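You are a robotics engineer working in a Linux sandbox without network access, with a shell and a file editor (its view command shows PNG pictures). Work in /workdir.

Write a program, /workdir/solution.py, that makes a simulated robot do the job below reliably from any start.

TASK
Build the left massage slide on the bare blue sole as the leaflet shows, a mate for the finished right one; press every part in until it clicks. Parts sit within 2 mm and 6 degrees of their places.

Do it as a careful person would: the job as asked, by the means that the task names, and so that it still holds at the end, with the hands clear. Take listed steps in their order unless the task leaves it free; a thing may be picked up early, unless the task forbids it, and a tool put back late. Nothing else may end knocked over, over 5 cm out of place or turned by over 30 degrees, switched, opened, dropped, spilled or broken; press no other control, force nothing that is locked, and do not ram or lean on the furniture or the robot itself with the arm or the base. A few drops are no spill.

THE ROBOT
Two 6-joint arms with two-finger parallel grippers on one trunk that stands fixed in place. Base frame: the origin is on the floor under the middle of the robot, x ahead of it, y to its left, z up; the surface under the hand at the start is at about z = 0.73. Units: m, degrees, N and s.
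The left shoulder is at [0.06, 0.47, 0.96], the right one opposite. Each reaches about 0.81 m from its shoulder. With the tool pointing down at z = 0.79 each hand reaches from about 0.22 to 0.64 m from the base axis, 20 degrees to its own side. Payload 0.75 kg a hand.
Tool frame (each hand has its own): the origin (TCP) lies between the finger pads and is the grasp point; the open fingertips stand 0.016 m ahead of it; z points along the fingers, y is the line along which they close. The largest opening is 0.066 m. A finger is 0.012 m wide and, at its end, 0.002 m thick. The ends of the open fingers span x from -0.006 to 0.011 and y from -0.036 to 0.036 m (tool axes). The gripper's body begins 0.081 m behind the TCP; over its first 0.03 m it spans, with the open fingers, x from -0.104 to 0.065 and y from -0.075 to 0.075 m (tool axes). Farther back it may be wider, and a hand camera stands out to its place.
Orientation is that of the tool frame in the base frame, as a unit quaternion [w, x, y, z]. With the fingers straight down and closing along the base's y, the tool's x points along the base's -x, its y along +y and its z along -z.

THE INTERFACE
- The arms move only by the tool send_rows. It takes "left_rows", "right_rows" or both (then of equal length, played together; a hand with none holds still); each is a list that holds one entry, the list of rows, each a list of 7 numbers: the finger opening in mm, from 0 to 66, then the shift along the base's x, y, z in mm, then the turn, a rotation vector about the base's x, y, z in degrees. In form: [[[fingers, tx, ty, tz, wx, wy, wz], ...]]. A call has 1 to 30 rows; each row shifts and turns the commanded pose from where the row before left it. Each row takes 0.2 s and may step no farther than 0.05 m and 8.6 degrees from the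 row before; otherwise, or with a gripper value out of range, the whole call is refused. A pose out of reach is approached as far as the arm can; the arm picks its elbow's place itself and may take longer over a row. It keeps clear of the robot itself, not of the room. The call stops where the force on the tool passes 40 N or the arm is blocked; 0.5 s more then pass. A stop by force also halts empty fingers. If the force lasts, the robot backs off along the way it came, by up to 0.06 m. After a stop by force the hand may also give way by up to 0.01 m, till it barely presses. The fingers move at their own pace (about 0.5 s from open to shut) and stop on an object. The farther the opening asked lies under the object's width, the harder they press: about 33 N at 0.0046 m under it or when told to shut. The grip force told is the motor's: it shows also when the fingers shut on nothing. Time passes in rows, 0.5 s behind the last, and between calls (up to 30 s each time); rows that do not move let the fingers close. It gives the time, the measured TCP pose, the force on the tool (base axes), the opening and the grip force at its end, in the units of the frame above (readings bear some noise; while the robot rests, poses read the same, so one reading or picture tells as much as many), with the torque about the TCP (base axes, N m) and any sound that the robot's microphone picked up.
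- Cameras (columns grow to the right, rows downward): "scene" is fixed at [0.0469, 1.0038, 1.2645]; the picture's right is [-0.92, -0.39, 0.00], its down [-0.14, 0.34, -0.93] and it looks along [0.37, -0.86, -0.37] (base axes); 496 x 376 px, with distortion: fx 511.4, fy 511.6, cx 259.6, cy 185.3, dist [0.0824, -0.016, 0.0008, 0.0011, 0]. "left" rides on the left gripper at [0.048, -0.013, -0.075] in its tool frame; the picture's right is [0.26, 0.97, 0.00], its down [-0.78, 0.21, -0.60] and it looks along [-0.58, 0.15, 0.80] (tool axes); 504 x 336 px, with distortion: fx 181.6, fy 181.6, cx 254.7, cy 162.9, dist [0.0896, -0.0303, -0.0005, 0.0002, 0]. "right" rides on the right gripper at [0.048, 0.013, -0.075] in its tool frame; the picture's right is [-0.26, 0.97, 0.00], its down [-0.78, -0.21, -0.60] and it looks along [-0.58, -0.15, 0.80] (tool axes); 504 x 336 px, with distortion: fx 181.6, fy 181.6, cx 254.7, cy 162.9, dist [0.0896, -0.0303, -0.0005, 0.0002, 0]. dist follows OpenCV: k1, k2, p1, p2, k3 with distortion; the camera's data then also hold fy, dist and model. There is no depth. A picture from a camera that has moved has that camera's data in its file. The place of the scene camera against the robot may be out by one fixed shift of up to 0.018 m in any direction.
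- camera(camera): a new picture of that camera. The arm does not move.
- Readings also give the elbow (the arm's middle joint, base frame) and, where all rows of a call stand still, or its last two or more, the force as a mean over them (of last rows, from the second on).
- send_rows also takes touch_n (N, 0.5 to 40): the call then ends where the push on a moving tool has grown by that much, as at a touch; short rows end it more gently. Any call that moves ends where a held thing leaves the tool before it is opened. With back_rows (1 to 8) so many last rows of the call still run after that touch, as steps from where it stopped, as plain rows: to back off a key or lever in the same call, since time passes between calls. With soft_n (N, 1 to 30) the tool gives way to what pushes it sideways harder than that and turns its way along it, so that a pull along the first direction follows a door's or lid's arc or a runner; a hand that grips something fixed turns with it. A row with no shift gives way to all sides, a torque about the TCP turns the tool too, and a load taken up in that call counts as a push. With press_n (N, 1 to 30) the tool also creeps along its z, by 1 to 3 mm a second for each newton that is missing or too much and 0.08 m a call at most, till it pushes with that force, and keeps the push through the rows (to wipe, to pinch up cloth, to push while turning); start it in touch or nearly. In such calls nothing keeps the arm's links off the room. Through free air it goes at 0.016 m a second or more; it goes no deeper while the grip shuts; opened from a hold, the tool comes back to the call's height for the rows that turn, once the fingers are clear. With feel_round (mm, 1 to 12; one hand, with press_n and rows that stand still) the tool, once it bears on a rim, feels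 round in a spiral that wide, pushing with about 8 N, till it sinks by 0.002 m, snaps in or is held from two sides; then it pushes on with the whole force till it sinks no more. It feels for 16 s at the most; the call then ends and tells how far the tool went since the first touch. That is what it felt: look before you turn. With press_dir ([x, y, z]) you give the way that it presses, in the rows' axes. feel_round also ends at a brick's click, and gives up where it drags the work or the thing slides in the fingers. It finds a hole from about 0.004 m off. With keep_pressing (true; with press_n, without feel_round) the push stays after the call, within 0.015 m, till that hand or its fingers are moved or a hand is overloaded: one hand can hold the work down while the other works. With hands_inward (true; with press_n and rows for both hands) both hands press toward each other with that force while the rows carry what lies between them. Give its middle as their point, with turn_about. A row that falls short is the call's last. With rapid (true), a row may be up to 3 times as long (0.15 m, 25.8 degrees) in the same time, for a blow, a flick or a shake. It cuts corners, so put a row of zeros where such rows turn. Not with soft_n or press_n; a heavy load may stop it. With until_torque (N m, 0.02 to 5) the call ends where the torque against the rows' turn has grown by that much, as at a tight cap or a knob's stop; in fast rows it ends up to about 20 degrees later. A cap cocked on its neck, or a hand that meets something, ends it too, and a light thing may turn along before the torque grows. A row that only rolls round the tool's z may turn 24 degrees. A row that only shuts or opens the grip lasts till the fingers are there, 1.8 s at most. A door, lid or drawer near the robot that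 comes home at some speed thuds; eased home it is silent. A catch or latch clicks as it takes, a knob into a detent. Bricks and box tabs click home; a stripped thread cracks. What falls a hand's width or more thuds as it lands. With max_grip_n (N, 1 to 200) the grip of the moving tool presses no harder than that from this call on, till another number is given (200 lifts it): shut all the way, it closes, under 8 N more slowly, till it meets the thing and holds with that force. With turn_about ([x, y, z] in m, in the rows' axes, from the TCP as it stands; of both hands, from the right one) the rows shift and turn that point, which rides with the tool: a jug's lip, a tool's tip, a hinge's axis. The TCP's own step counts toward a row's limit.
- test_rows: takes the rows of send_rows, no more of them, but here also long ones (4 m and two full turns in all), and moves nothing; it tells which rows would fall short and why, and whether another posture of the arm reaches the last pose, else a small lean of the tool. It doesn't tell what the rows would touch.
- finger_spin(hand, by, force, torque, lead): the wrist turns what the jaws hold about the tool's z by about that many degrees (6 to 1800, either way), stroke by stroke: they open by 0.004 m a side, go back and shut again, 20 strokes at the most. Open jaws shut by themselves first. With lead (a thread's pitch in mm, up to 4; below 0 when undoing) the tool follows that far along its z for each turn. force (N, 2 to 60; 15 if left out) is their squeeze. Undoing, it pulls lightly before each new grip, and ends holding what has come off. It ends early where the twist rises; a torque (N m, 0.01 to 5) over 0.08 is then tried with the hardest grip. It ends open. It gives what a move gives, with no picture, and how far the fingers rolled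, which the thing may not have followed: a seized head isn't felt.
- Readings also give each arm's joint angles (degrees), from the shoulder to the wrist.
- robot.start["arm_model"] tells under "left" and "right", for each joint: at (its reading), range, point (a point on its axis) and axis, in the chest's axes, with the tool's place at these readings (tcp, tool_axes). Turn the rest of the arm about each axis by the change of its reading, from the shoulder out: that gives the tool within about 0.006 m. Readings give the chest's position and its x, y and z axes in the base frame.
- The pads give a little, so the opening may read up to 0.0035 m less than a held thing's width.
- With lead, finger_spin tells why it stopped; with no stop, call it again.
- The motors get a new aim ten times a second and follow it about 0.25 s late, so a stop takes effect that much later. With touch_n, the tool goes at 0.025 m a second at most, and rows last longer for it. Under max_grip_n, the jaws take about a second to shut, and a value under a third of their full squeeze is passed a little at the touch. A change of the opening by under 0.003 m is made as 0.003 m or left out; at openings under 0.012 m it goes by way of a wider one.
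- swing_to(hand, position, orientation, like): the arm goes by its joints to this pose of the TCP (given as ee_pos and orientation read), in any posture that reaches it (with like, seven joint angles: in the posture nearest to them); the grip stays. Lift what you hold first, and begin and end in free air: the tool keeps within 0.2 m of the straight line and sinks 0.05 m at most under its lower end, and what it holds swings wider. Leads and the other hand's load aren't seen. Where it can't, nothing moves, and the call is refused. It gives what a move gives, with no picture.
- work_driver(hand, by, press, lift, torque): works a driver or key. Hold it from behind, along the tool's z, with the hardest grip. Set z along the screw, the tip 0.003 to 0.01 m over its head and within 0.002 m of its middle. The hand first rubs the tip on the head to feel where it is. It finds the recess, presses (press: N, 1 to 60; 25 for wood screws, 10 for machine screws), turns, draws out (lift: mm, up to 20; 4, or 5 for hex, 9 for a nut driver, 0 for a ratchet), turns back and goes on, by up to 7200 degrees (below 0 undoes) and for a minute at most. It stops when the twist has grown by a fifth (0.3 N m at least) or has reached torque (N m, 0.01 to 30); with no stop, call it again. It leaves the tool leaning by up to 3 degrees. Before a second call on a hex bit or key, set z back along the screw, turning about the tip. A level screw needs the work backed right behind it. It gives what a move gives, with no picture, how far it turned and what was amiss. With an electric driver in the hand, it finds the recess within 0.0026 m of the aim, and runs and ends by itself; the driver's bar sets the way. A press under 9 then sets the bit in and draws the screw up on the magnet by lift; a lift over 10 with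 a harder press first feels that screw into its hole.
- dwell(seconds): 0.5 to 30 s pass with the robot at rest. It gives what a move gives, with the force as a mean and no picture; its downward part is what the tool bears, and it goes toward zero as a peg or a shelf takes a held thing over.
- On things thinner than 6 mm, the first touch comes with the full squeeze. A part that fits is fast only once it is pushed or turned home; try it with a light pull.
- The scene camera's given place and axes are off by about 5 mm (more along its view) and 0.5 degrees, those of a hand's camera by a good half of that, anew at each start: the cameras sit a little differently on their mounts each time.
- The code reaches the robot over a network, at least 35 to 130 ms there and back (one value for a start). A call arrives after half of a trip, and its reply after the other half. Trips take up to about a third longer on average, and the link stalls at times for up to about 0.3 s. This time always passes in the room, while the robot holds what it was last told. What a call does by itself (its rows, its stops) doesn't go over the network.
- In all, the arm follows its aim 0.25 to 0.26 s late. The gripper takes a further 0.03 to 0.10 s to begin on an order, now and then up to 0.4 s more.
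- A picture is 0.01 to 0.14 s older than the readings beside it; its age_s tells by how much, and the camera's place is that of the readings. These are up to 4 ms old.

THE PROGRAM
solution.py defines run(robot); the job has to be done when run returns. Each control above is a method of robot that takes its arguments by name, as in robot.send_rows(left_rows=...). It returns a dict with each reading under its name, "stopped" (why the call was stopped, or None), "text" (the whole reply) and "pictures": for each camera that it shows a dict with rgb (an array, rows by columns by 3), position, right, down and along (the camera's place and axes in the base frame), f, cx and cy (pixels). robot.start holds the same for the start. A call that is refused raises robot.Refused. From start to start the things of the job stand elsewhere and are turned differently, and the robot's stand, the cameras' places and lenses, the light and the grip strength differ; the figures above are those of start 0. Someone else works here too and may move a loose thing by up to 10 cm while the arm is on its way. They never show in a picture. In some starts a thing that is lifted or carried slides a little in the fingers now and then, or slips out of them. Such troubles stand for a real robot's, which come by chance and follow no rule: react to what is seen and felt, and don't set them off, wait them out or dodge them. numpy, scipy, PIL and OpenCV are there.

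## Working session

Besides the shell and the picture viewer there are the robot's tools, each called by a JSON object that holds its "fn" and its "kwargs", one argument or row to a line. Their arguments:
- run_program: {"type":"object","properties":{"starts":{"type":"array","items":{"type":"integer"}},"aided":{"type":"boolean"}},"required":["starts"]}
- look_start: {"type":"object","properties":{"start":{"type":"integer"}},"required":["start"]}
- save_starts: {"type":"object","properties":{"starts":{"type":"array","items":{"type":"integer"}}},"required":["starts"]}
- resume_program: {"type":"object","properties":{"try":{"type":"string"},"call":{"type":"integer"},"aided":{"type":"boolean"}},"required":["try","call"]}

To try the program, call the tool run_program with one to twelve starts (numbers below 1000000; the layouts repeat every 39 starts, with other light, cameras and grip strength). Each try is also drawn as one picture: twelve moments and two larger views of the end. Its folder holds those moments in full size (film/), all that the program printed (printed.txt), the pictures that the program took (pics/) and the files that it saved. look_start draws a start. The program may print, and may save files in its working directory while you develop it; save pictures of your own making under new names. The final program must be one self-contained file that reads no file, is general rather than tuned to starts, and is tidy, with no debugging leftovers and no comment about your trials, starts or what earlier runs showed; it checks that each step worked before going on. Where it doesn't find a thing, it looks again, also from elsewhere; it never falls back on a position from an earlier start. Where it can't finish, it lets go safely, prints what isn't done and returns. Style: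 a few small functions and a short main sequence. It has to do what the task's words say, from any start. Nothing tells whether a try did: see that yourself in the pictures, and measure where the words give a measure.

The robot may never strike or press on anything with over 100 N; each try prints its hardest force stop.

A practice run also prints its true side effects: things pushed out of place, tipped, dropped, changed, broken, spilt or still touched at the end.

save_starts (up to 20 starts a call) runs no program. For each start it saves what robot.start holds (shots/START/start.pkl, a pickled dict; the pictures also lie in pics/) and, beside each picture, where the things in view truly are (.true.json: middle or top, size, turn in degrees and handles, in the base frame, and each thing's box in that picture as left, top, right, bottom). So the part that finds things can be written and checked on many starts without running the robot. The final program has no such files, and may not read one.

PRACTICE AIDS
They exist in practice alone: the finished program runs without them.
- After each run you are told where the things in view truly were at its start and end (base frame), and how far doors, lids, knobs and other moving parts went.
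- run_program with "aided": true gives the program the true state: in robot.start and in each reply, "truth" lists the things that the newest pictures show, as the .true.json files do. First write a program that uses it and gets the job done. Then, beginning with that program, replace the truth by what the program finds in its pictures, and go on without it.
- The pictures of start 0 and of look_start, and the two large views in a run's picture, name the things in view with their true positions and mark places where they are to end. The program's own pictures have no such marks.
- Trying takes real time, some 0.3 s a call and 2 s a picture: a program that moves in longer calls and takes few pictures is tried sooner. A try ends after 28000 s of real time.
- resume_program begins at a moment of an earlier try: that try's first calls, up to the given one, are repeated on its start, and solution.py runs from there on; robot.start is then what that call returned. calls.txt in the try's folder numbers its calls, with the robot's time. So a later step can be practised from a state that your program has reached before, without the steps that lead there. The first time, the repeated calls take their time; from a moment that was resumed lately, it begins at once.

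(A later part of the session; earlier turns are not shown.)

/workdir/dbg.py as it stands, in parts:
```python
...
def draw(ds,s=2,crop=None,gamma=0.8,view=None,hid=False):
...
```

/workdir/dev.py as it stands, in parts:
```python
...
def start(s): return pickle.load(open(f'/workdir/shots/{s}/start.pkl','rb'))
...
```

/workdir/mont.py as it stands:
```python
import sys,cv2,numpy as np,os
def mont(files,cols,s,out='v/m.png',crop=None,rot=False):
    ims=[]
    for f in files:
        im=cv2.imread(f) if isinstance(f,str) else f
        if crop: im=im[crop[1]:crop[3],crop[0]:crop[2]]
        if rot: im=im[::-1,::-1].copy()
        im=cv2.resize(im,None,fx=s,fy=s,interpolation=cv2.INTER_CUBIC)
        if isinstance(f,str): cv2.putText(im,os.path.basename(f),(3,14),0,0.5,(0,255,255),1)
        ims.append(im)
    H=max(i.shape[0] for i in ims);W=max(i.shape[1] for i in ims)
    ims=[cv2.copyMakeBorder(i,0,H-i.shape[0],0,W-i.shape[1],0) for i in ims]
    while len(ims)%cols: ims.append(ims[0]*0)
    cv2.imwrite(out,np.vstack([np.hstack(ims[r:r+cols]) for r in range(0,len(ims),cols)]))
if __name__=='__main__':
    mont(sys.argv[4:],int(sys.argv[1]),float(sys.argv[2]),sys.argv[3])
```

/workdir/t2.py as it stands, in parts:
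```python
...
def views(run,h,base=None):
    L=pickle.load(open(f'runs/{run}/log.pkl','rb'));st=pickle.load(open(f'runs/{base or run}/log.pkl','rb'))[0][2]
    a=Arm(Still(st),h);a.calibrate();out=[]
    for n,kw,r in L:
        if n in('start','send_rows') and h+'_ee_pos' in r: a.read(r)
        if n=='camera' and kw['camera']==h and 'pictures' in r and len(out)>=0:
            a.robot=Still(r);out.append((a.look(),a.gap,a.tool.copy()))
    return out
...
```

```bash
cd /workdir; sed -n 420,766p sol.py; cat dbg.py rec.py
```

```text
            longest = max(max(norm(d[:3]) / (pace if number % 2 else 20), norm(d[3:]) / 7) for d in map(apart, path[1:], path))
            path = [self.forward(a)[0] for a in np.linspace(*ends, int(np.ceil(longest * 6)) + 1)]
            steps += map(apart, path[1:], path)
        self.aim = aims[-1]
        return self.send(steps + [np.zeros(6)] * 2, **options)

    def follow(self, targets, pace=35, **options):
        goals = [self.q]
        for target in targets:
            near = norm(apart(target, self.forward(goals[-1])[0])) < 60
            goals.append(self.solve(target, goals[-1]) if near else self.posture(target))
        return self.drive(goals[1:], pace, **options)

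    def nudge(self, target, held, pace=2):
        """A small move of what is held, by the wrist and a sinking shoulder: the other joints stick too much."""
        part, J = self.tool @ held, self.forward(self.q)[1]
        J[:3] += np.radians(np.cross(J[3:].T, part[:3, 3] - self.tool[:3, 3])).T
        miss, step = apart(target, part), np.zeros(6)
        miss[:3] = *0.7 * miss[:2], min(miss[2], 0)
        step[[1, 3, 4, 5]] = np.linalg.solve(J[np.ix_([0, 1, 2, 5], [1, 3, 4, 5])], miss[[0, 1, 2, 5]])
        step[1] = max(step[1], 0)
        return self.drive([self.q + step], pace)

    def push(self, force, rows=3):
        """Shifts the aim so that what the tool touches bears on it with about this force."""
        lever = np.degrees(self.forward(self.q)[1][:3]) / 1000
        new = self.aim + GIVE * ((self.force - force) @ lever)
        step, self.aim = apart(self.forward(new)[0], self.forward(self.aim)[0]), new
        return self.send([step / rows] * rows + [np.zeros(6)] * 4)

    def relax(self):
        self.push(np.zeros(3))
        if norm(self.force) > 8:
            self.push(np.zeros(3))
        self.aim = self.q

    def travel(self, target, height=880):
        """Goes to a pose by way of a safe height."""
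        self.follow([up(height - T[2, 3]) @ T for T in (self.tool, target) if T[2, 3] < height - 10] + [target])

    def grip(self, opening, **options):
        self.opening = opening
        self.send([np.zeros(6)] * 4, **options)

    def look(self, *pieces):
        picture = self.robot.camera(camera=self.side)['pictures'][self.side]
        return View(picture, self.gains, self.tool @ self.mount, [(fingers(self.gap, *(pieces or (FINGER, *KNUCKLES))), self.tool)])

    def calibrate(self):
        """Finds the camera's true place on the hand from the outline of the open fingers."""
        view = self.look(*KNUCKLES)
        model = {'fingers': (fingers(self.gap, FINGER), inv(self.mount))}
        T, agree = fit(view, view.camera, model, (2, 2, 3, 0.6, 0.6, 0.6), (14, 14, 10, 8, 5, 3, 2))
        self.mount = self.mount @ inv(T) @ view.camera
        return support(agree)


# ---------------------------------------------------------------- things and parts

class Trouble(Exception):
    pass


class Thing:
    """What lies loose on the table, with the parts that sit on it. It is first looked for round the point zone."""

    def __init__(self, name, solid, zone, aside=0, rival=None):
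        self.name, self.model, self.pose, self.height = name, {name: (solid, np.eye(4))}, flat(*zone), zone[2]
        self.aside, self.rival, self.found = aside, rival, False


class Part:
    """ways: (yaw, x, width) of its grips; turns: the yaws that leave it alike; lead: how far it slides in."""

    def __init__(self, name, solid, rest, seat, ways, turns, lead=9, height=2.5):
        self.name, self.solid, self.rest, self.seat = name, solid, rest, seat
        self.ways, self.turns, self.lead, self.height = ways, turns, lead, height


ANY, HALF, FIFTH = range(0, 360, 10), (0, 180), range(0, 360, 72)


def stud(colour, place, x, y):
    rest = flat(dict(red=-50, yellow=0, green=50)[colour], place, 0)
    return Part(f'{colour} stud at {x}, {y}', STUDS[colour], rest, flat(x, y, 0), [(yaw, 0, 17) for yaw in ANY], ANY)


def oval(name, solid, rest, seat, width, length):
    return Part(name, solid, rest, seat, [(yaw, 0, length if yaw % 180 else width) for yaw in range(0, 360, 90)], HALF)


def charm(name, solid, rest, seat, x):
    ways = [(yaw + half, -x if half else x, 24) for yaw in FIFTH for half in HALF]
    return Part(name, solid, rest, seat, ways, FIFTH, lead=7, height=2)


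HEEL = Part('heel cushion', CUSHION, np.eye(4), flat(0, 92, -2), [(yaw, 0, 48) for yaw in ANY], ANY, lead=11, height=5)
PADS = [oval('toe ridge', RIDGE, flat(85, -90, 0), flat(-3, -105, 0), 15, 52),
        oval('arch pad', ARCH, flat(100, 30, 0, 90), flat(-17, 20, 0, 90), 26, 54)]
ROWS = [stud('red', -50, 28, -75), stud('yellow', -50, 0, -75), stud('red', 0, -28, -75),
        stud('yellow', 0, 28, -44), stud('green', 50, 0, -44), stud('yellow', 50, -28, -44),
        stud('green', -50, 20, -10), stud('red', 50, 20, 20), stud('green', 0, 20, 50)]
STRAPS = [Part('low strap', LOW, np.eye(4), flat(0, -62, 0), [(yaw, 0, 34) for yaw in HALF], HALF, height=34),
          Part('tall strap', TALL, np.eye(4), flat(0, -16, 0), [(yaw, 0, 34) for yaw in HALF], HALF, height=49)]
CHARMS = [charm('flower', FLOWER, flat(-50, -100, 0), flat(0, -62, 44.1), -2.2),
          charm('star', STAR, flat(0, -100, 0), flat(0, -16, 59.4), -3.9)]
WORK_SPOT = flat(365, -45, 750, -90)    # where both arms reach the whole sole


# ---------------------------------------------------------------- looking

WIDE = (20, 14, 10, 6, 3, 2)


def overlook(arm, x, y, aside):
    """A pose from which the hand's camera sees the table round a point; with aside, slantwise from the right."""
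    heading = np.degrees(np.arctan2(y - arm.points[1, 1], x - arm.points[1, 0])) + aside
    poses = [(abs(tilt - aside / 2) / 10, pointing_down(x, y, 745, heading, tilt) @ pose((50, 0, -260))) for tilt in range(0, 46, 5)]
    return min(poses, key=lambda option: option[0] + arm.strain(option[1]))[1]


def match(view, thing):
    """Whether a search of this picture turns the thing up."""
    best = 0.72
    for guess in list(search(view, thing.model, (*thing.pose[:2, 3], thing.height))):
        T, agree = fit(view, guess, thing.model, (15, 15, 8, 3, 3, 10), WIDE[1:])
        if support(agree) > best and not (thing.rival and support(fit(view, T, alone(thing.rival))[1]) > support(agree)):
            best, thing.pose, thing.found = support(agree), T, True
    return thing.found


def find(arm, thing):
    thing.found = False
    x, y = thing.pose[:2, 3]
    for dx, dy, turn in (0, 0, 0), (70, 0, -20), (-70, 0, 20), (0, 70, 0), (0, -70, 0), (0, 0, -50):
        arm.travel(overlook(arm, x + dx, y + dy, thing.aside + turn))
        if match(arm.look(), thing):
            return
    raise Trouble(f'the {thing.name} is not to be found')


def observe(arm, thing):
    """Takes a picture and corrects the pose of a thing, and of the part in the fingers."""
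    view = arm.look()
    if arm.part:
        T, agree = fit(view, arm.tool @ arm.gripped, alone(arm.part.solid), (1.5, 1.5, 1.5, 1, 1, 1), (6, 4, 3, 2))
        arm.held = inv(arm.tool) @ T
        view.cover([(arm.part.solid, T)])
    T, agree = fit(view, thing.pose, thing.model, (20, 20, 10, 4, 4, 5), WIDE)
    if support(agree) < 0.6:
        thing.found = False
        raise Trouble(f'the {thing.name} is not where it was')
    thing.pose = T
    return agree


# ---------------------------------------------------------------- handling

def grasp(x, height, yaw, tilt):
    """The tool's pose on a part, with the fingertips ending at this height in the part's frame."""
    lift = 4.8 * abs(np.sin(np.radians(tilt))) + 2.5 * np.cos(np.radians(tilt))
    return flat(0, 0, 0, yaw) @ pointing_down(x, 0, height + lift, 0, tilt) @ pose((-3, 0, -13.5))


def clearance(tool, obstacles):
    """The gap between the gripper's body and the nearest of some solids."""
    return min([cdist(carry(tool, HAND), carry(T, np.vstack(solid.pieces))).min() for solid, T in obstacles] + [99])


def best_turn(arm, part, seat, grip):
    """Of the ways round that a part can be seated, the easiest for the arm: its strain and the part's pose."""
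    return min(((arm.strain(T @ grip), T) for T in (seat @ flat(0, 0, 0, turn) for turn in part.turns)), key=lambda o: o[0])


def plan(arm, part, places, seat=None, obstacles=()):
    """The grip that suits the arm best at all these poses of a part and at its seat, and its width."""
    options = []
    for (yaw, x, width), tilt in product(part.ways, range(-10, 41, 5)):
        grip = grasp(x, part.height, yaw, tilt)
        cost = ((tilt - 5) / 25) ** 2 + max(arm.strain(T @ grip) for T in places)
        if cost < 60:
            cost += (max(30 - clearance(places[0] @ grip, obstacles), 0) / 8) ** 3
            cost += 0 if seat is None else best_turn(arm, part, seat, grip)[0]
        options.append((cost, grip, width))
    cost, grip, width = min(options, key=lambda option: option[0])
    if cost > 60:
        raise Trouble(f'the {part.name} is out of reach')
    return grip, width


def take(arm, thing, place, grip, width):
    """Closes the fingers on what sits at this place on a thing."""
    arm.opening = min(width + 22, 66)
    arm.travel(up(70) @ thing.pose @ place @ grip)
    planned = thing.pose
    for height in 30, 12, 4:
        observe(arm, thing)
        if norm(apart(thing.pose, planned)[:2]) > 35:
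            raise Trouble(f'the {thing.name} has moved')
        arm.follow([thing.pose @ place @ up(height) @ grip], pace=height / 2)
    for _ in range(8):
        miss = apart(thing.pose @ place @ grip, arm.tool)
        if miss[2] > -0.8 or arm.force[2] > 6:
            break
        arm.nudge(thing.pose @ place @ up(max(-miss[2] - 2.5, 0)), inv(grip))
    arm.grip(0)
    if not width - 5 < arm.gap < width + 3:
        let_go(arm, width)
        raise Trouble(f'the grip on the {thing.name} missed')


def let_go(arm, width):
    arm.relax()
    arm.grip(min(width + 9, 66))
    arm.part = None
    arm.follow([up(20) @ arm.tool, up(45) @ arm.tool], pace=8)


def pick(arm, part, source, sole, obstacles):
    grip, arm.width = plan(arm, part, [source.pose @ part.rest], sole.pose @ part.seat, obstacles)
    take(arm, source, part.rest, grip, arm.width)
    T = source.pose @ part.rest
    try:
        observe(arm, source)
    except Trouble:
        pass
    arm.part, arm.gripped = part, inv(arm.tool) @ source.pose @ part.rest
    arm.held = arm.gripped
    source.model.pop(part.name)
    arm.follow([source.pose @ part.rest @ up(height) @ inv(arm.held) for height in (14, 40)], pace=4)


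def enter(arm, seat, offset):
    """Lowers the held part in small steps, keeping it over its seat. Whether it has slid in."""
    lead = arm.part.lead
    for _ in range(25):
        at = (inv(seat) @ arm.tool @ arm.held)[:3, 3]
        if at[2] < lead - 3.5 or arm.force[2] > 6.5:
            break
        lined_up = norm(at[:2] - offset) < 0.8 or abs(at[2] - lead - 1.5) > 1.5
        arm.nudge(seat @ pose((*offset, at[2] - max(1.2 * lined_up, (at[2] - lead - 2) / 2))), arm.held)
    return at[2] < lead - 3.5


def insert(arm, sole):
    part = arm.part
    place = inv(sole.pose) @ best_turn(arm, part, sole.pose @ part.seat, inv(arm.held))[1]
    arm.travel(up(50) @ sole.pose @ place @ inv(arm.held))
    outward = (inv(sole.pose @ place) @ [*arm.tool[:2, 3] - arm.points[1, :2], 0, 0])[:2]
    for shift in 0, 0, 1, -1, 0, 2, -2, 0:
        for height in 16, 7:
            observe(arm, sole)
            arm.follow([sole.pose @ place @ up(part.lead + height) @ inv(arm.held)], pace=height / 2)
        observe(arm, sole)
        if enter(arm, sole.pose @ place, shift * outward / norm(outward)):
            return place
        arm.follow([up(25) @ arm.tool], pace=4)
    raise Trouble(f'the {part.name} does not go in')


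def press(arm):
    """Pushes down, harder and harder, until a click is heard."""
    for force in 8, 12, 16, 20, 24, 28, 32, 34:
        if 'snap' in arm.push(np.array([0, 0, force]))['text']:
            return True
    return False


def mount(arm, part, source, sole, obstacles=()):
    for _ in range(6):
        try:
            if not sole.found:
                find(arm, sole)
            if not arm.part:
                if not source.found:
                    find(arm, source)
                pick(arm, part, source, sole, obstacles)
            place = insert(arm, sole)
            break
        except Trouble as trouble:
            print('  trouble:', trouble)
            last = trouble
    else:
        raise last
    clicked = press(arm)
    let_go(arm, arm.width)
    sole.model[part.name] = sunk(part.solid, max(-part.seat[2, 3], 0)), place
    agree = observe(arm, sole)
    print('DONE' if clicked else 'NOCLICK', part.name, round(support({0: agree.get(part.name, [])}), 2) if part.name in agree else None)


def slide(arm, sole, handle, goal):
    """Slides the sole to a pose by one of its parts, in strokes of a sixth of a turn at the most."""
    place = sole.model[handle.name][1]
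    for _ in range(5):
        now = flat(*sole.pose[:3, 3], yaw_of(sole.pose)) @ place
        left = apart(goal @ place, now)
        if norm(left[:2]) < 15 and abs(left[5]) < 8:
            return
        share = 1 / np.ceil(abs(left[5]) / 62 + 0.01)
        path = [flat(*now[:2, 3] + t * left[:2] * (share == 1), now[2, 3], yaw_of(now) + t * share * left[5]) for t in np.linspace(0, 1, 7)]
        grip, width = plan(arm, handle, path[::3])
        take(arm, sole, place, grip, width)
        hold = inv(flat(*(sole.pose @ place)[:3, 3], yaw_of(sole.pose @ place))) @ arm.tool
        rise = (sole.pose @ place)[2, 3] - now[2, 3]
        arm.follow([up(rise + 4) @ T @ hold for T in path], pace=8)
        arm.push(np.array([0, 0, 4]))
        sole.pose = arm.tool @ inv(grip) @ inv(place)
        let_go(arm, width)
        observe(arm, sole)
    raise Trouble('the sole does not slide')


def park(arm):
    arm.travel(pointing_down(300, -360 * arm.sign, 960, 0, 0))


def setup(robot):
    left, right = Arm(robot, 'left'), Arm(robot, 'right')
    left.calibrate(), right.calibrate()
    sole, board = Thing('sole', SOLE, (480, -110, 750)), Thing('board', BOARD, (500, 200, 742))
    board.model.update({part.name: (sunk(part.solid), part.rest) for part in PADS + ROWS + CHARMS})
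    cushion = Thing(HEEL.name, CUSHION, (610, -320, 739))
    straps = [Thing('low strap', LOW, (480, -340, 739), 60, TALL), Thing('tall strap', TALL, (530, -370, 739), 60, LOW)]
    return left, right, sole, board, cushion, straps


def steps(left, right, sole, board, cushion, straps):
    home = []

    def survey():
        park(left)
        for thing in (sole, *straps):
            find(right, thing)
        home.append(sole.pose)
    yield survey
    yield lambda: mount(right, HEEL, cushion, sole, [strap.model[strap.name][:1] + (strap.pose,) for strap in straps])
    yield lambda: (slide(right, sole, HEEL, WORK_SPOT), park(right))
    for part in PADS + ROWS:
        yield lambda: mount(left, part, board, sole)
    yield lambda: park(left)
    for part, strap in zip(STRAPS, straps):
        yield lambda: mount(right, part, strap, sole)
    yield lambda: park(right)
    for part in CHARMS:
        yield lambda: mount(left, part, board, sole)
    yield lambda: park(left)
from sol import *
import sol,pickle
from mont import mont
np.set_printoptions(precision=2,suppress=True,linewidth=170)
def draw(ds,s=2,crop=None,gamma=0.8,view=None,hid=False):
    if isinstance(ds,dict): ds=[ds]
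    view=view or ds[0]['view']
    im=(255*np.clip(view.rgb[...,::-1]/255,0,1)**gamma).astype(np.uint8)
    if hid: im[view.hidden>0,0]=120
    im=cv2.resize(im,None,fx=s,fy=s,interpolation=cv2.INTER_CUBIC)
    for d in ds:
        uv=view.pixels(carry(d['T'],d['points']))
        for u,ok,r in zip(uv,d['seen'],d['r']):
            c=(0,255,0) if ok and abs(r)<1 else (0,255,255) if ok else (0,0,255)
            x,y=np.round((u+.5)*s-.5).astype(int)
            if 0<=y<im.shape[0] and 0<=x<im.shape[1]: im[y:y+1+(s>2),x:x+1+(s>2)]=c
    if crop: im=im[crop[1]*s:crop[3]*s,crop[0]*s:crop[2]*s]
    return im
class Still:
    """a robot that only shows its start"""
    def __init__(s,st): s.start=st
    def camera(s,camera): return s.start
def vec(T): return apart(T,np.eye(4))
def xyzyaw(T): return np.r_[T[:3,3],yaw_of(T),np.degrees(T[:2,2])]
def scatter(x,y,c=None,title='',size=220):
    im=np.full((size,size,3),255,np.uint8);x=np.array(x,float);y=np.array(y,float)
    mx,my=abs(x).max()*1.05+1e-9,abs(y).max()*1.05+1e-9
    cv2.line(im,(size//2,0),(size//2,size),(200,200,200));cv2.line(im,(0,size//2),(size,size//2),(200,200,200))
    pal=[(200,0,0),(0,150,0),(0,0,220),(0,0,0),(200,0,200),(0,160,200)]
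    for i in range(len(x)): cv2.circle(im,(int(size/2*(1+x[i]/mx)),int(size/2*(1-y[i]/my))),1,pal[int(c[i])%6 if c is not None else 0],-1)
    cv2.putText(im,f'{title} {mx:.2f} {my:.2f}',(2,12),0,.42,(0,0,0));cv2.rectangle(im,(0,0),(size-1,size-1),(0,0,0))
    return im
import pickle,time
class Rec:
    """development wrapper: logs every call"""
    def __init__(s,robot): s.r=robot;s.start=robot.start;s.Refused=robot.Refused;s.log=[('start',{},robot.start)]
    def __getattr__(s,name):
        f=getattr(s.r,name)
        def call(**kw):
            r=f(**kw);s.log.append((name,kw,r));return r
        return call
    def note(s,*a): s.log.append(('note',a,None))
    def save(s): pickle.dump(s.log,open('log.pkl','wb'))
```

```bash
cd /workdir; cut -c1-420 runs/021_start0/log.txt; cat z2.py; cat lay.py; cat t2.py
```

```text
== step 0 after call 2 real 3
  match sole True 464.3 -114.2 746.1 -3.8 -2.7 2.9 d1 [1.00 n957]
  match low strap True 405.8 -366.9 729.2 9.8 1.1 4.6 d2 [0.93 n644]
  match tall strap True 545.8 -392.0 718.9 -178.7 0.8 5.3 d3 [0.87 n580]
== step 1 after call 9 real 24
  match heel cushion True 665.6 -373.2 739.8 111.0 -0.7 0.9 d4 [0.95 n182]
plan heel cushion w 48 tilt 20 q 11.8 54.4 62.8 -11.4 44.1 27.5
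    follow err -2.6 -2.5 -15.8 -0.6 1.5 -0.4 tcp 661.0 -375.0 816.7 F2  q 11.7 49.5 61.0 -10.5 52.4 25.9
  see heel cushion 659.2 -354.2 740.9 110.9 -1.0 2.9 d5 [1.00 n146]
    follow err -4.1 0.1 -17.0 -0.4 1.5 0.0 tcp 652.4 -351.2 776.5 F2  q 14.9 52.8 63.0 -14.7 48.0 31.7
  see heel cushion 658.5 -351.5 742.9 112.1 -0.5 3.0 d6 [1.00 n187]
    follow err -7.1 -0.9 -20.3 -0.5 2.3 -0.2 tcp 649.3 -350.4 757.3 F2  q 14.9 54.9 62.5 -14.2 47.5 30.5
  see heel cushion 657.9 -350.4 742.6 112.6 1.1 1.9 d7 [0.95 n184]
    grip 0 gap 0.0 tcp 660.6 -348.1 771.1 F1 
    push 0: tcp 660.4 -348.2 770.7 F1 
    grip 57 gap 57.2 tcp 659.4 -348.9 769.3 F1 
  trouble: the grip on the heel cushion missed
plan heel cushion w 48 tilt 20 q 11.8 53.7 63.0 -1.8 44.8 -0.1
  see heel cushion 665.3 -337.3 739.7 112.8 -0.2 3.0 d8 [0.98 n182]
  see heel cushion 664.6 -334.1 741.0 112.3 -0.6 2.9 d9 [1.00 n189]
  see heel cushion 664.1 -333.1 741.6 111.6 0.4 2.9 d10 [0.99 n187]
    nudge tcp 662.4 -332.4 764.4 F3 
    grip 0 gap 43.9 tcp 663.7 -331.3 764.5 F2 
  see heel cushion 667.9 -332.1 739.6 114.0 -2.9 2.5 d11 [0.93 n148]
  see sole 452.4 -100.1 749.7 -2.6 -3.1 1.3 d12 [0.69 n148] [1.00 n283] rel 18.5 -14.0 47.7 -0.7 2.0 149.0 | slip -0.1 0.0 -0.2 -0.1 0.2 0.0
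  see sole 451.2 -99.3 750.1 -2.3 -2.6 1.4 d13 [0.85 n147] [1.00 n266] rel 2.5 -4.2 26.1 -0.7 -0.3 149.2 | slip -0.0 0.0 -0.0 -0.4 0.4 0.0
  see sole 450.9 -98.7 750.3 -2.3 -2.4 1.5 d14 [0.96 n149] [0.99 n192] rel -3.3 -3.6 15.8 1.8 1.5 150.2 | slip 0.6 1.1 1.9 1.1 -0.6 0.0
    nudge -0.1 0.5 16.5 F2 | -0.1 0.6 15.4 F2 | 0.2 0.4 15.1 F2 | -0.2 0.4 13.1 F2 | -0.2 -0.4 10.4 F3 | 0.4 0.2 8.9 F2 | 0.7 0.9 7.5 F2 | 0.5 0.8 7.1 F2 
    push 8: -0.9 -0.8 2.6 F8 | 12: -0.8 -0.6 2.5 F11 | 16: -1.0 -0.9 2.3 F16 | 20: -1.3 -1.1 1.1 F19 heard: snap| 0: -1.5 -1.5 1.1 F6 
    grip 57 gap 56.7 -2.4 -3.7 -1.4 F2 
  see sole 450.5 -101.2 750.5 -2.7 -2.8 1.3 d15 [0.84 n425]
DONE heel cushion 0.57
== step 2 after call 55 real 153
plan heel cushion w 48 tilt 20 q 47.1 52.3 64.9 9.7 44.4 -26.1
  see sole 450.1 -103.4 750.4 -3.3 -2.0 2.0 d16 [0.91 n252]
  see sole 445.8 -101.1 754.1 -4.8 -0.7 3.6 d17 [0.84 n288]
  see sole 447.5 -100.7 751.6 -3.6 -0.5 2.2 d18 [0.80 n294]
    nudge tcp 453.1 -9.5 771.3 F2 | tcp 452.0 -10.4 767.3 F3 
    grip 0 gap 46.0 tcp 451.8 -10.4 767.0 F3 
    push 4: tcp 452.9 -11.5 769.7 F7 | 0: tcp 452.6 -11.9 769.9 F1 
    grip 57 gap 56.9 tcp 452.8 -12.1 768.7 F0 
  see sole 390.8 -77.6 747.1 -45.6 -3.7 1.2 d19 [0.79 n278]
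plan heel cushion w 48 tilt 20 q 49.6 51.6 67.1 -2.7 41.4 6.9
  see sole 388.3 -76.4 750.3 -47.6 -1.8 2.1 d20 [0.97 n198]
  see sole 387.3 -75.7 751.8 -47.0 -0.4 1.6 d21 [0.79 n267]
  see sole 386.2 -75.4 752.0 -47.0 0.0 1.3 d22 [0.82 n271]
    nudge tcp 451.7 -12.7 770.8 F2 
    grip 0 gap 46.0 tcp 452.5 -12.0 771.0 F1 
    push 4: tcp 456.0 -43.3 774.8 F6 | 0: tcp 455.7 -43.8 774.8 F3 
    grip 57 gap 56.9 tcp 456.3 -45.8 774.5 F2 
  see sole 366.9 -48.0 744.4 -89.1 -4.2 1.8 d23 [0.78 n261]
    follow err 5.4 3.0 16.3 1.3 -1.3 -0.5 tcp 305.4 -357.0 976.3 F0  q 24.3 -15.3 122.6 0.7 71.1 24.5
== step 3 after call 87 real 254
  match board True 585.1 219.9 744.8 -5.9 -1.6 1.4 d24 [0.93 n1315]
plan toe ridge w 15 tilt 40 q 35.6 63.1 51.3 -35.9 32.6 55.1
  see board 578.5 222.2 739.8 -6.5 -0.9 2.0 d25 [0.99 n367]
  see board 577.2 223.7 740.1 -6.4 -0.7 2.0 d26 [0.98 n502]
  see board 577.2 224.5 740.1 -6.4 -0.8 1.9 d27 [0.97 n409]
    grip 0 gap 13.8 tcp 645.7 128.3 763.6 F3 
  see board 577.6 225.4 739.5 -6.4 -1.0 2.2 d28 [0.89 n313]
    follow err 175.4 30.1 68.5 26.9 -83.6 -107.5 -16.6 192.9 112.4 F-3 left hand out of reach, approached as far as the arm can: row 1 (row 1: joint 6 at its end (1 is at the shoulder); short by 0.007 m and 4.0 degrees) q 49.4 37.4 76.1 13.3 35.1 175.4
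  see sole 364.4 -58.5 753.4 -88.2 -2.1 0.1 d29 [0.96 n72] [1.00 n178] rel -29.3 191.1 106.0 83.5 18.8 -111.3 | slip 0.0 0.3 0.4 -0.5 0.1 -0.2
    follow err -2.5 68.1 6.6 3.3 1.3 11.4 -69.5 0.7 31.5 F-6  q 64.5 27.9 114.4 75.9 5.9 -87.1
  see sole 368.4 -44.7 752.9 -87.2 -0.8 0.0 d30 [0.72 n74] [0.87 n417] rel -57.7 -3.0 29.5 0.3 3.3 10.9 | slip 0.1 0.7 0.4 -0.4 -0.1 0.4
  see sole 366.6 -46.2 751.2 -87.1 -0.7 0.1 d31 [0.81 n74] [0.94 n680] rel -0.3 4.0 22.4 0.6 -0.3 -0.2 | slip 0.8 0.5 -0.2 -0.1 0.1 0.2
    nudge 1.3 1.1 18.4 F3 | 0.8 0.6 15.3 F2 | 0.3 0.5 13.3 F2 | 0.3 0.3 12.5 F3 | -1.4 -1.1 9.2 F3 | 0.7 -0.7 9.7 F3 | 0.4 -0.4 8.8 F3 | 0.5 -0.1 8.4 F3 | 0.3 -0.2 6.9 F3 | -0.7 0.4 4.6 F2 
    push 8: -2.2 -0.3 0.5 F7 | 12: -1.8 -0.5 0.2 F10 | 16: -1.9 -0.5 -0.7 F14 heard: snap| 0: -1.9 -0.6 -0.5 F4 
    grip 24 gap 23.9 -2.1 -0.6 -0.5 F0 
  see sole 366.3 -46.7 752.0 -88.1 -0.7 0.4 d32 [0.94 n874]
DONE toe ridge 0.85
== step 4 after call 124 real 386
plan arch pad w 54 tilt 25 q 21.5 61.2 50.9 -7.0 42.3 19.6
    follow err -359.1 -233.4 -46.7 -19.7 -14.1 -63.5 tcp 317.9 11.8 784.1 F3  q 53.2 36.0 111.3 122.1 23.6 -132.0
  see board 577.6 225.4 739.5 -6.4 -1.0 2.2 None
  trouble: the board is not where it was
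  match board True 586.5 219.8 744.8 -5.7 -1.4 1.1 d33 [0.92 n1113]
plan arch pad w 54 tilt 30 q 22.5 59.9 53.9 -13.4 36.3 25.8
  see board 581.6 223.4 744.8 -5.7 -0.6 1.3 d34 [1.00 n254]
  see board 580.5 224.2 744.0 -5.6 -1.1 1.3 d35 [1.00 n288]
  see board 580.1 225.4 743.3 -5.8 -1.5 1.5 d36 [0.99 n300]
    grip 0 gap 52.5 tcp 676.0 246.9 764.9 F2 
  see board 580.6 225.3 742.3 -5.8 -2.4 1.7 d37 [0.92 n243]
  see sole 364.7 -55.2 752.9 -88.4 -0.7 1.1 d38 [0.69 n126] [0.87 n735] rel 1.7 7.2 54.4 0.8 1.7 0.2 | slip 0.6 -1.4 -1.0 0.3 0.6 0.3
  see sole 364.8 -54.4 752.4 -88.4 -0.6 1.3 d39 [0.57 n126] [0.79 n531] rel 1.0 0.7 25.4 -0.7 0.4 -0.1 | slip 0.6 -1.1 -0.5 -0.4 0.5 0.2
  see sole 364.4 -53.7 752.2 -88.3 -0.6 1.2 d40 [0.55 n124] [0.75 n434] rel -1.2 1.1 13.1 0.3 -0.0 -0.1 | slip 0.7 -1.1 -0.7 -0.4 0.5 0.3
    nudge 0.8 -1.2 12.7 F2 | 1.0 -0.3 11.5 F2 | 0.0 -0.8 11.5 F2 | -0.1 -0.9 11.3 F2 | 0.2 -0.3 10.7 F1 | 0.6 -0.0 9.3 F2 | 0.5 -0.1 8.5 F3 | 0.1 -0.6 7.7 F3 | -0.1 0.2 5.8 F3 | -0.4 0.5 4.0 F3 
    push 8: -0.8 1.5 1.2 F6 | 12: -0.7 1.5 0.9 F12 | 16: -0.5 1.5 -0.1 F15 heard: snap| 0: -0.5 1.5 0.1 F3 
    grip 63 gap 63.4 -1.1 2.4 -0.6 F1 
  see sole 363.7 -52.3 752.7 -88.3 -0.7 1.0 d41 [0.84 n849]
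DONE arch pad 0.96
== step 5 after call 162 real 523
plan red stud at 28, -75 w 17 tilt 15 q 27.0 47.1 77.0 18.3 46.6 -70.7
  see board 581.2 226.9 744.0 -4.9 -1.2 1.0 d42 [0.99 n591]
  see board 580.6 227.8 743.9 -4.8 -1.2 0.9 d43 [0.98 n573]
  see board 580.0 228.3 744.0 -4.9 -1.3 0.9 d44 [0.94 n495]
    nudge tcp 523.8 184.7 762.2 F3 
    grip 0 gap 15.6 tcp 524.0 184.3 762.1 F3 
  see board 578.9 228.6 744.0 -5.0 -1.3 0.9 d45 [0.93 n295]
  see sole 358.0 -54.8 750.5 -89.1 -0.2 1.7 d46 [0.50 n32] [0.90 n880] rel 2.3 7.3 52.4 2.8 -0.7 100.1 | slip -0.0 -0.7 -0.0 -0.2 -0.1 0.0
  see sole 358.6 -52.9 750.9 -88.8 -0.4 1.8 d47 [0.53 n34] [0.93 n654] rel -2.3 0.0 19.2 0.9 0.3 100.1 | slip 0.0 -0.6 -0.1 -0.2 -0.1 0.0
  see sole 358.7 -52.4 750.9 -88.8 -0.4 1.7 d48 [0.65 n34] [0.91 n597] rel -2.8 -1.7 12.1 -0.1 0.8 99.8 | slip -0.0 -0.4 0.3 -0.2 0.0 0.0
    nudge -2.7 -1.8 9.2 F6 | -0.1 -1.0 8.4 F5 | 0.7 -0.5 4.9 F3 
    push 8: -0.7 0.2 1.4 F6 | 12: -0.8 0.3 1.0 F11 | 16: -0.7 0.5 -0.4 F17 heard: snap| 0: -1.1 0.4 -0.2 F1 
    grip 26 gap 26.5 -1.3 0.1 0.6 F1 
  see sole 358.8 -52.9 750.5 -89.1 -0.1 1.5 d49 [0.95 n836]
DONE red stud at 28, -75 0.93
== step 6 after call 189 real 619
from dbg import *
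import lay,dev,time
st=dev.start(0);L,R=Arm(Still(st),'left'),Arm(Still(st),'right')
SPOT=flat(350,-40,750,-90)
def tl(G): return int(round(np.degrees(np.arcsin(norm(G[:2,2])))))
t=time.time()
for s in range(39):
    l=lay.layout(s);out=[]
    obs=[(LOW,l['low']),(TALL,l['tall'])]
    c,G,w,tn=plan(R,HEEL,[l['cushion']],l['sole']@HEEL.seat,obs);out.append(f'cush {c:.1f} t{tl(G)} cl{clearance(l["cushion"]@G,obs):.0f}')
    for p in PADS+CHARMS:
        c,G,w,tn=plan(L,p,[l['board']@p.rest],SPOT@p.seat);out.append(f'{p.name[:4]} {c:.1f} t{tl(G)} w{w} {yaw_of(tn):.0f}')
    for p,k in zip(STRAPS,('low','tall')):
        c,G,w,tn=plan(R,p,[l[k]],SPOT@p.seat);out.append(f'{k} {c:.1f} t{tl(G)}')
    print(s,' | '.join(out))
print(time.time()-t)
from dev import *
from vis import *
def layout(s):
    th=truth(s);o={}
    for t in th:
        o.setdefault(t['name'],[]).append(t)
    W=lambda n,z,d=(0,0):flat(*np.array(o[n][0]['centre'][:2])*1000,z,o[n][0]['yaw']-180)@flat(*d,0) if n in o else None
    r=dict(sole=W('bare blue sole',750,(0,2.4)),low=W('low slide strap',739),tall=W('tall slide strap',739),cushion=W('heel cushion',739))
    r['board']=next((W(n,742,d) for n,d in(('toe ridge',(-85,90)),('arch pad',(-100,-30)),('flower charm',(50.7,100))) if n in o),None)
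    return r
if __name__=='__main__':
  for s in range(39):
    r=layout(s);out=[s]
    f=lambda T,p,sh:None if T is None else int(np.hypot(*(carry(T,p)[:2]-(60,sh))))
    d=lambda A,B:None if A is None or B is None else np.round((inv(A)@B)[:2,3]).astype(int).tolist()
    print(s,'recess',f(r['sole'],(0,92,0),-470),'yaw',int(yaw_of(r['sole'])),'cush',f(r['cushion'],(0,0,0),-470),'low',f(r['low'],(0,0,0),-470),'tall',f(r['tall'],(0,0,0),-470),'ridge',f(r['board'],(85,-90,0),470),'arch',f(r['board'],(100,30,0),470),'red',f(r['board'],(-50,50,0),470),'byaw',int(yaw_of(r['board'])),'cush in tall',d(r['tall'],r['cushion']),'in low',d(r['low'],r['cushion']),'low in tall',d(r['tall'],r['low']),'low in sole',d(r['sole'],r['low']))
from dbg import *
def views(run,h,base=None):
    L=pickle.load(open(f'runs/{run}/log.pkl','rb'));st=pickle.load(open(f'runs/{base or run}/log.pkl','rb'))[0][2]
    a=Arm(Still(st),h);a.calibrate();out=[]
    for n,kw,r in L:
        if n in('start','send_rows') and h+'_ee_pos' in r: a.read(r)
        if n=='camera' and kw['camera']==h and 'pictures' in r and len(out)>=0:
            a.robot=Still(r);out.append((a.look(),a.gap,a.tool.copy()))
    return out
if __name__=='__main__':
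    V=views('013_start0','left','012_start0');W=views('012_start0','right');X=views('010_start0','right','009_start0')
    mont([draw([],view=v[0],hid=True,s=1,gamma=.6) for v in(V[0],V[4],W[1],W[5],X[-1],V[5])],3,1)
```

```bash
cd /workdir; cat > z8.py <<'E'
from dbg import *
import dev
st=dev.start(0)
for s in 'left','right':
    m=st['arm_model'][s]
    for k in m: print(s,k,np.array(m[k]).round(3).tolist())
L=pickle.load(open('runs/021_start0/log.pkl','rb'))
print([k for k in L[5][2]])
t=0;import collections
c=collections.Counter();n=collections.Counter()
for name,kw,r in L[1:]:
    if 'time' in r:
        dt=r['time']-t;t=r['time']
        rows=sum(len(v[0]) for k,v in kw.items() if k.endswith('_rows'))
        c[name]+=dt;n[name]+=1;c['rows']+=rows*.2
print(c,n)
E
python z8.py; head -30 runs/021_start0/calls.txt | cut -c1-200; cat dev.py
```

```text
left at [39.82, 4.1, 0.0, 84.97, -0.02, 91.77, 39.63]
left range [[-175.0, 175.0], [-104.0, 70.0], [0.0, 0.0], [2.0, 178.0], [-175.0, 175.0], [-105.0, 126.0], [-175.0, 175.0]]
left point [[0.06, 0.47, -0.048], [0.06, 0.47, 0.0], [0.06, 0.47, 0.0], [0.122, 0.418, 0.295], [0.276, 0.29, 0.298], [0.352, 0.226, 0.3], [0.351, 0.227, 0.195]]
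left axis [[0.0, 0.0, -1.0], [0.64, 0.768, 0.0], [0.0, 0.0, 0.0], [0.64, 0.768, 0.0], [-0.768, 0.64, -0.016], [0.64, 0.768, 0.0], [0.011, -0.01, 1.0]]
1 0.1 s camera
2 0.4 s camera
3 3.0 s send_rows
4 5.4 s send_rows
5 5.5 s camera
6 10.4 s send_rows
7 10.5 s camera
8 12.9 s send_rows
9 13.0 s camera
10 17.1 s send_rows
11 17.2 s camera
12 20.9 s send_rows
13 21.0 s camera
14 22.9 s send_rows
15 23.0 s camera
16 24.6 s send_rows
17 24.7 s camera
18 27.6 s send_rows
19 29.4 s send_rows
20 31.5 s send_rows
21 33.3 s send_rows
22 35.9 s send_rows
23 39.3 s send_rows
24 39.4 s camera
25 41.5 s send_rows
26 41.7 s camera
27 43.5 s send_rows
28 43.7 s camera
29 45.6 s send_rows
30 47.3 s send_rows
import numpy as np,cv2,pickle,json
from scipy.spatial.transform import Rotation as Rot
def start(s): return pickle.load(open(f'/workdir/shots/{s}/start.pkl','rb'))
def truth(s):
    th={}
    for cam in ['scene','left','right']:
        for t in json.load(open(f'/workdir/shots/{s}/pics/000_{cam}.true.json'))['things']:
            th[(t['name'],tuple(t['centre']))]=t
    return list(th.values())
def KD(p): return np.array([[p['f'],0,p['cx']],[0,p['fy'],p['cy']],[0,0,1]]),np.array(p['dist'],float)
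def camR(p): return np.array([p['right'],p['down'],p['along']]).T
def proj(p,X):
    K,D=KD(p); Xc=(np.asarray(X,float).reshape(-1,3)-p['position'])@camR(p)
    x=Xc[:,0]/Xc[:,2];y=Xc[:,1]/Xc[:,2];r=x*x+y*y;g=1+D[0]*r+D[1]*r*r
    return np.c_[K[0,0]*(x*g+2*D[2]*x*y+D[3]*(r+2*x*x))+K[0,2],K[1,1]*(y*g+D[2]*(r+2*y*y)+2*D[3]*x*y)+K[1,2]]
def topdown(p,z,x0,x1,y0,y1,res):
    xs=np.arange(x1,x0,-res);ys=np.arange(y1,y0,-res)
    X,Y=np.meshgrid(xs,ys,indexing='ij')
    uv=proj(p,np.c_[X.ravel(),Y.ravel(),np.full(X.size,z)]).reshape(*X.shape,2).astype(np.float32)
    return cv2.remap(np.ascontiguousarray(p['rgb'][...,::-1]),uv[...,0],uv[...,1],cv2.INTER_CUBIC)
def quatR(q): return Rot.from_quat([q[1],q[2],q[3],q[0]]).as_matrix()
J6=[0,1,3,4,5,6]
class Kin:
    def __init__(s,m):
        s.at=np.array(m['at'])[J6];s.pt=np.array(m['point'])[J6]+[0,0,0.96];s.ax=np.array(m['axis'])[J6]
        s.ax/=np.linalg.norm(s.ax,axis=1)[:,None]
        s.p=np.array(m['tcp'])+[0,0,0.96];s.R=Rot.from_matrix(np.array(m['tool_axes']).T).as_matrix()
    def fk(s,q):
        R=np.eye(3);t=np.zeros(3);A=[];P=[]
        for a,p,d in zip(s.ax,s.pt,np.radians(q-s.at)):
            A.append(R@a);P.append(R@p+t)
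            r=Rot.from_rotvec(a*d).as_matrix();t=R@(p-r@p)+t;R=R@r
        p=R@s.p+t;A=np.array(A)
        return p,R@s.R,np.vstack([np.cross(A,p-np.array(P)).T,A.T])
    def ik(s,p,R,q):
        q=np.array(q,float)
        for i in range(20):
            pp,RR,J=s.fk(q)
            e=np.r_[p-pp,Rot.from_matrix(R@RR.T).as_rotvec()]
            q+=np.degrees(np.linalg.solve(J.T@J+1e-6*np.eye(6),J.T@e))
        return q
def draw(view,dbgs,s=3,crop=None,gamma=0.8):
    from vis import carry
    im=(255*np.clip(view.rgb[...,::-1]/255,0,1)**gamma).astype(np.uint8)
    im=cv2.resize(im,None,fx=s,fy=s,interpolation=cv2.INTER_CUBIC)
    for d in dbgs:
        if not d: continue
        uv=view.pixels(carry(d['T'],d['points']))
        for u,ok,r in zip(uv,d['seen'],d['r']):
            c=(0,255,0) if ok and abs(r)<1 else (0,255,255) if ok else (0,0,255)
            x,y=np.round((u+.5)*s-.5).astype(int)
            if 0<=y<im.shape[0] and 0<=x<im.shape[1]: im[y:y+1+(s>2),x:x+1+(s>2)]=c
    if crop: im=im[crop[1]*s:crop[3]*s,crop[0]*s:crop[2]*s]
    return im
def camT(p):
    T=np.eye(4);T[:3,:3]=Rot.from_matrix(camR(p)).as_matrix();T[:3,3]=np.array(p['position'])*1000;return TTraceback (most recent call last):
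  File "/workdir/z8.py", line 6, in <module>
    for k in m: print(s,k,np.array(m[k]).round(3).tolist())
                          ~~~~~~~~~~~~~~~~~~~~^^^
numpy._core._exceptions._UFuncOutputCastingError: Cannot cast ufunc 'multiply' output from dtype('float64') to dtype('bool') with casting rule 'same_kind'
```

```bash
cd /workdir; sed -i 's/np.array(m\[k\]).round(3).tolist()/m[k]/' z8.py; python z8.py | tail -n +5
```

```text
left slides [False, False, False, False, False, False, False]
left tcp [0.3504, 0.2281, 0.1001]
left tool_axes [[-0.9999, 0.0024, 0.0102], [0.0025, 1.0, 0.0096], [-0.0102, 0.0096, -0.9999]]
right at [52.77, 19.99, 0.0, 72.28, -0.01, 88.72, 52.49]
right range [[-175.0, 175.0], [-104.0, 70.0], [0.0, 0.0], [2.0, 178.0], [-175.0, 175.0], [-105.0, 126.0], [-175.0, 175.0]]
right point [[0.06, -0.47, -0.0481], [0.06, -0.47, 0.0], [0.06, -0.47, 0.0], [0.1559, -0.3438, 0.2616], [0.2768, -0.1847, 0.2536], [0.3372, -0.1051, 0.2497], [0.3362, -0.1066, 0.145]]
right axis [[0.0, 0.0, 1.0], [-0.7963, 0.605, 0.0], [0.0, 0.0, 0.0], [-0.7963, 0.605, 0.0], [0.6045, 0.7956, -0.0396], [-0.7963, 0.605, -0.0001], [-0.0103, -0.0139, -0.9999]]
right slides [False, False, False, False, False, False, False]
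right tcp [0.3352, -0.1079, 0.05]
right tool_axes [[-0.9999, -0.0041, 0.0096], [-0.0042, 0.9999, -0.0138], [-0.0096, -0.0138, -0.9999]]
['stopped', 'text', 'taken', 'pictures']
Counter({'send_rows': 329.4, 'rows': 225.40000000000023}) Counter({'send_rows': 137})
```

```bash
cd /workdir; ls -l --time-style=full-iso runs/020_*/log.pkl | awk '{print $7,$9}'; for d in runs/020_*; do echo $d $(ls -ltr --time-style=full-iso $d | awk 'NR==2{print $7,$9}') $(tail -1 $d/calls.txt); done; python - <<'E'
import pickle
L=pickle.load(open('/workdir/runs/021_start0/log.pkl','rb'))
print(L[3][0],list(L[3][2]),L[3][2].get('pictures'),L[5][2]['taken'] if not isinstance(L[5][2]['taken'],dict) else L[5][2]['taken'],L[5][2]['text'])
E
nproc
```

```text
09:29:23.636074349 runs/020_start10/log.pkl
09:30:06.527837221 runs/020_start12/log.pkl
09:30:08.825932662 runs/020_start14/log.pkl
09:30:48.918554748 runs/020_start19/log.pkl
09:30:52.989930679 runs/020_start2/log.pkl
09:30:54.089930629 runs/020_start20/log.pkl
09:30:45.885930998 runs/020_start30/log.pkl
09:29:25.707624216 runs/020_start32/log.pkl
09:29:25.504319560 runs/020_start36/log.pkl
09:30:00.145933052 runs/020_start37/log.pkl
09:30:07.925932702 runs/020_start4/log.pkl
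09:29:25.707624216 runs/020_start7/log.pkl
runs/020_start10 00:00:00.000000000 film.png 11 12.6 s camera
runs/020_start12 00:00:00.000000000 film.png 11 13.8 s camera
runs/020_start14 00:00:00.000000000 film.png 11 13.5 s camera
runs/020_start19 00:00:00.000000000 film.png 11 13.1 s camera
runs/020_start2 00:00:00.000000000 film.png 11 13.2 s camera
runs/020_start20 00:00:00.000000000 film.png 11 13.1 s camera
runs/020_start30 00:00:00.000000000 film.png 11 13.1 s camera
runs/020_start32 00:00:00.000000000 film.png 11 13.9 s camera
runs/020_start36 00:00:00.000000000 film.png 11 14.0 s camera
runs/020_start37 00:00:00.000000000 film.png 11 13.4 s camera
runs/020_start4 00:00:00.000000000 film.png 11 13.3 s camera
runs/020_start7 00:00:00.000000000 film.png 11 13.5 s camera
send_rows ['stopped', 'text', 'time', 'left_ee_pos', 'left_orientation', 'left_contact_force', 'left_mean force', 'left_wrist_torque', 'left_finger_gap', 'left_finger_force', 'left_joint angles', 'left_elbow', 'right_ee_pos', 'right_orientation', 'right_contact_force', 'right_mean force', 'right_wrist_torque', 'right_finger_gap', 'right_finger_force', 'right_joint angles', 'right_elbow', "left joints allow a turn about the tool's z of", 'chest position', 'chest axes', 'pictures'] {}  taken
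2
```

```bash
cd /workdir; cat > z8.py <<'E'
from t2 import *
V=views('021_start0','left');W=views('021_start0','right')
print(len(V),len(W))
cols={k:np.array(v[0][::-1]) for k,v in SHADES.items()}
def cls(v):
    return sum(v.share[k][...,None]*cols[k] for k in cols).astype(np.uint8)
ims=[]
for v in (V[-10][0],V[-2][0],W[-7][0]):
    ims.append(draw([],view=v,s=3,gamma=1,crop=(170,90,330,230)));ims.append(cv2.resize(cls(v)[90:230,170:330],None,fx=3,fy=3,interpolation=0))
mont(ims[0::2]+ims[1::2],3,1)
pickle.dump((V[-10][0].rgb,V[-2][0].rgb),open('/tmp/a.pkl','wb'))
E
python z8.py
```

```text
28 24
```

```bash
cd /workdir; cat mont.py; ls -t v | head -3
```

```text
import sys,cv2,numpy as np,os
def mont(files,cols,s,out='v/m.png',crop=None,rot=False):
    ims=[]
    for f in files:
        im=cv2.imread(f) if isinstance(f,str) else f
        if crop: im=im[crop[1]:crop[3],crop[0]:crop[2]]
        if rot: im=im[::-1,::-1].copy()
        im=cv2.resize(im,None,fx=s,fy=s,interpolation=cv2.INTER_CUBIC)
        if isinstance(f,str): cv2.putText(im,os.path.basename(f),(3,14),0,0.5,(0,255,255),1)
        ims.append(im)
    H=max(i.shape[0] for i in ims);W=max(i.shape[1] for i in ims)
    ims=[cv2.copyMakeBorder(i,0,H-i.shape[0],0,W-i.shape[1],0) for i in ims]
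    while len(ims)%cols: ims.append(ims[0]*0)
    cv2.imwrite(out,np.vstack([np.hstack(ims[r:r+cols]) for r in range(0,len(ims),cols)]))
if __name__=='__main__':
    mont(sys.argv[4:],int(sys.argv[1]),float(sys.argv[2]),sys.argv[3])
m.png
colours.pkl
ims.pkl
```

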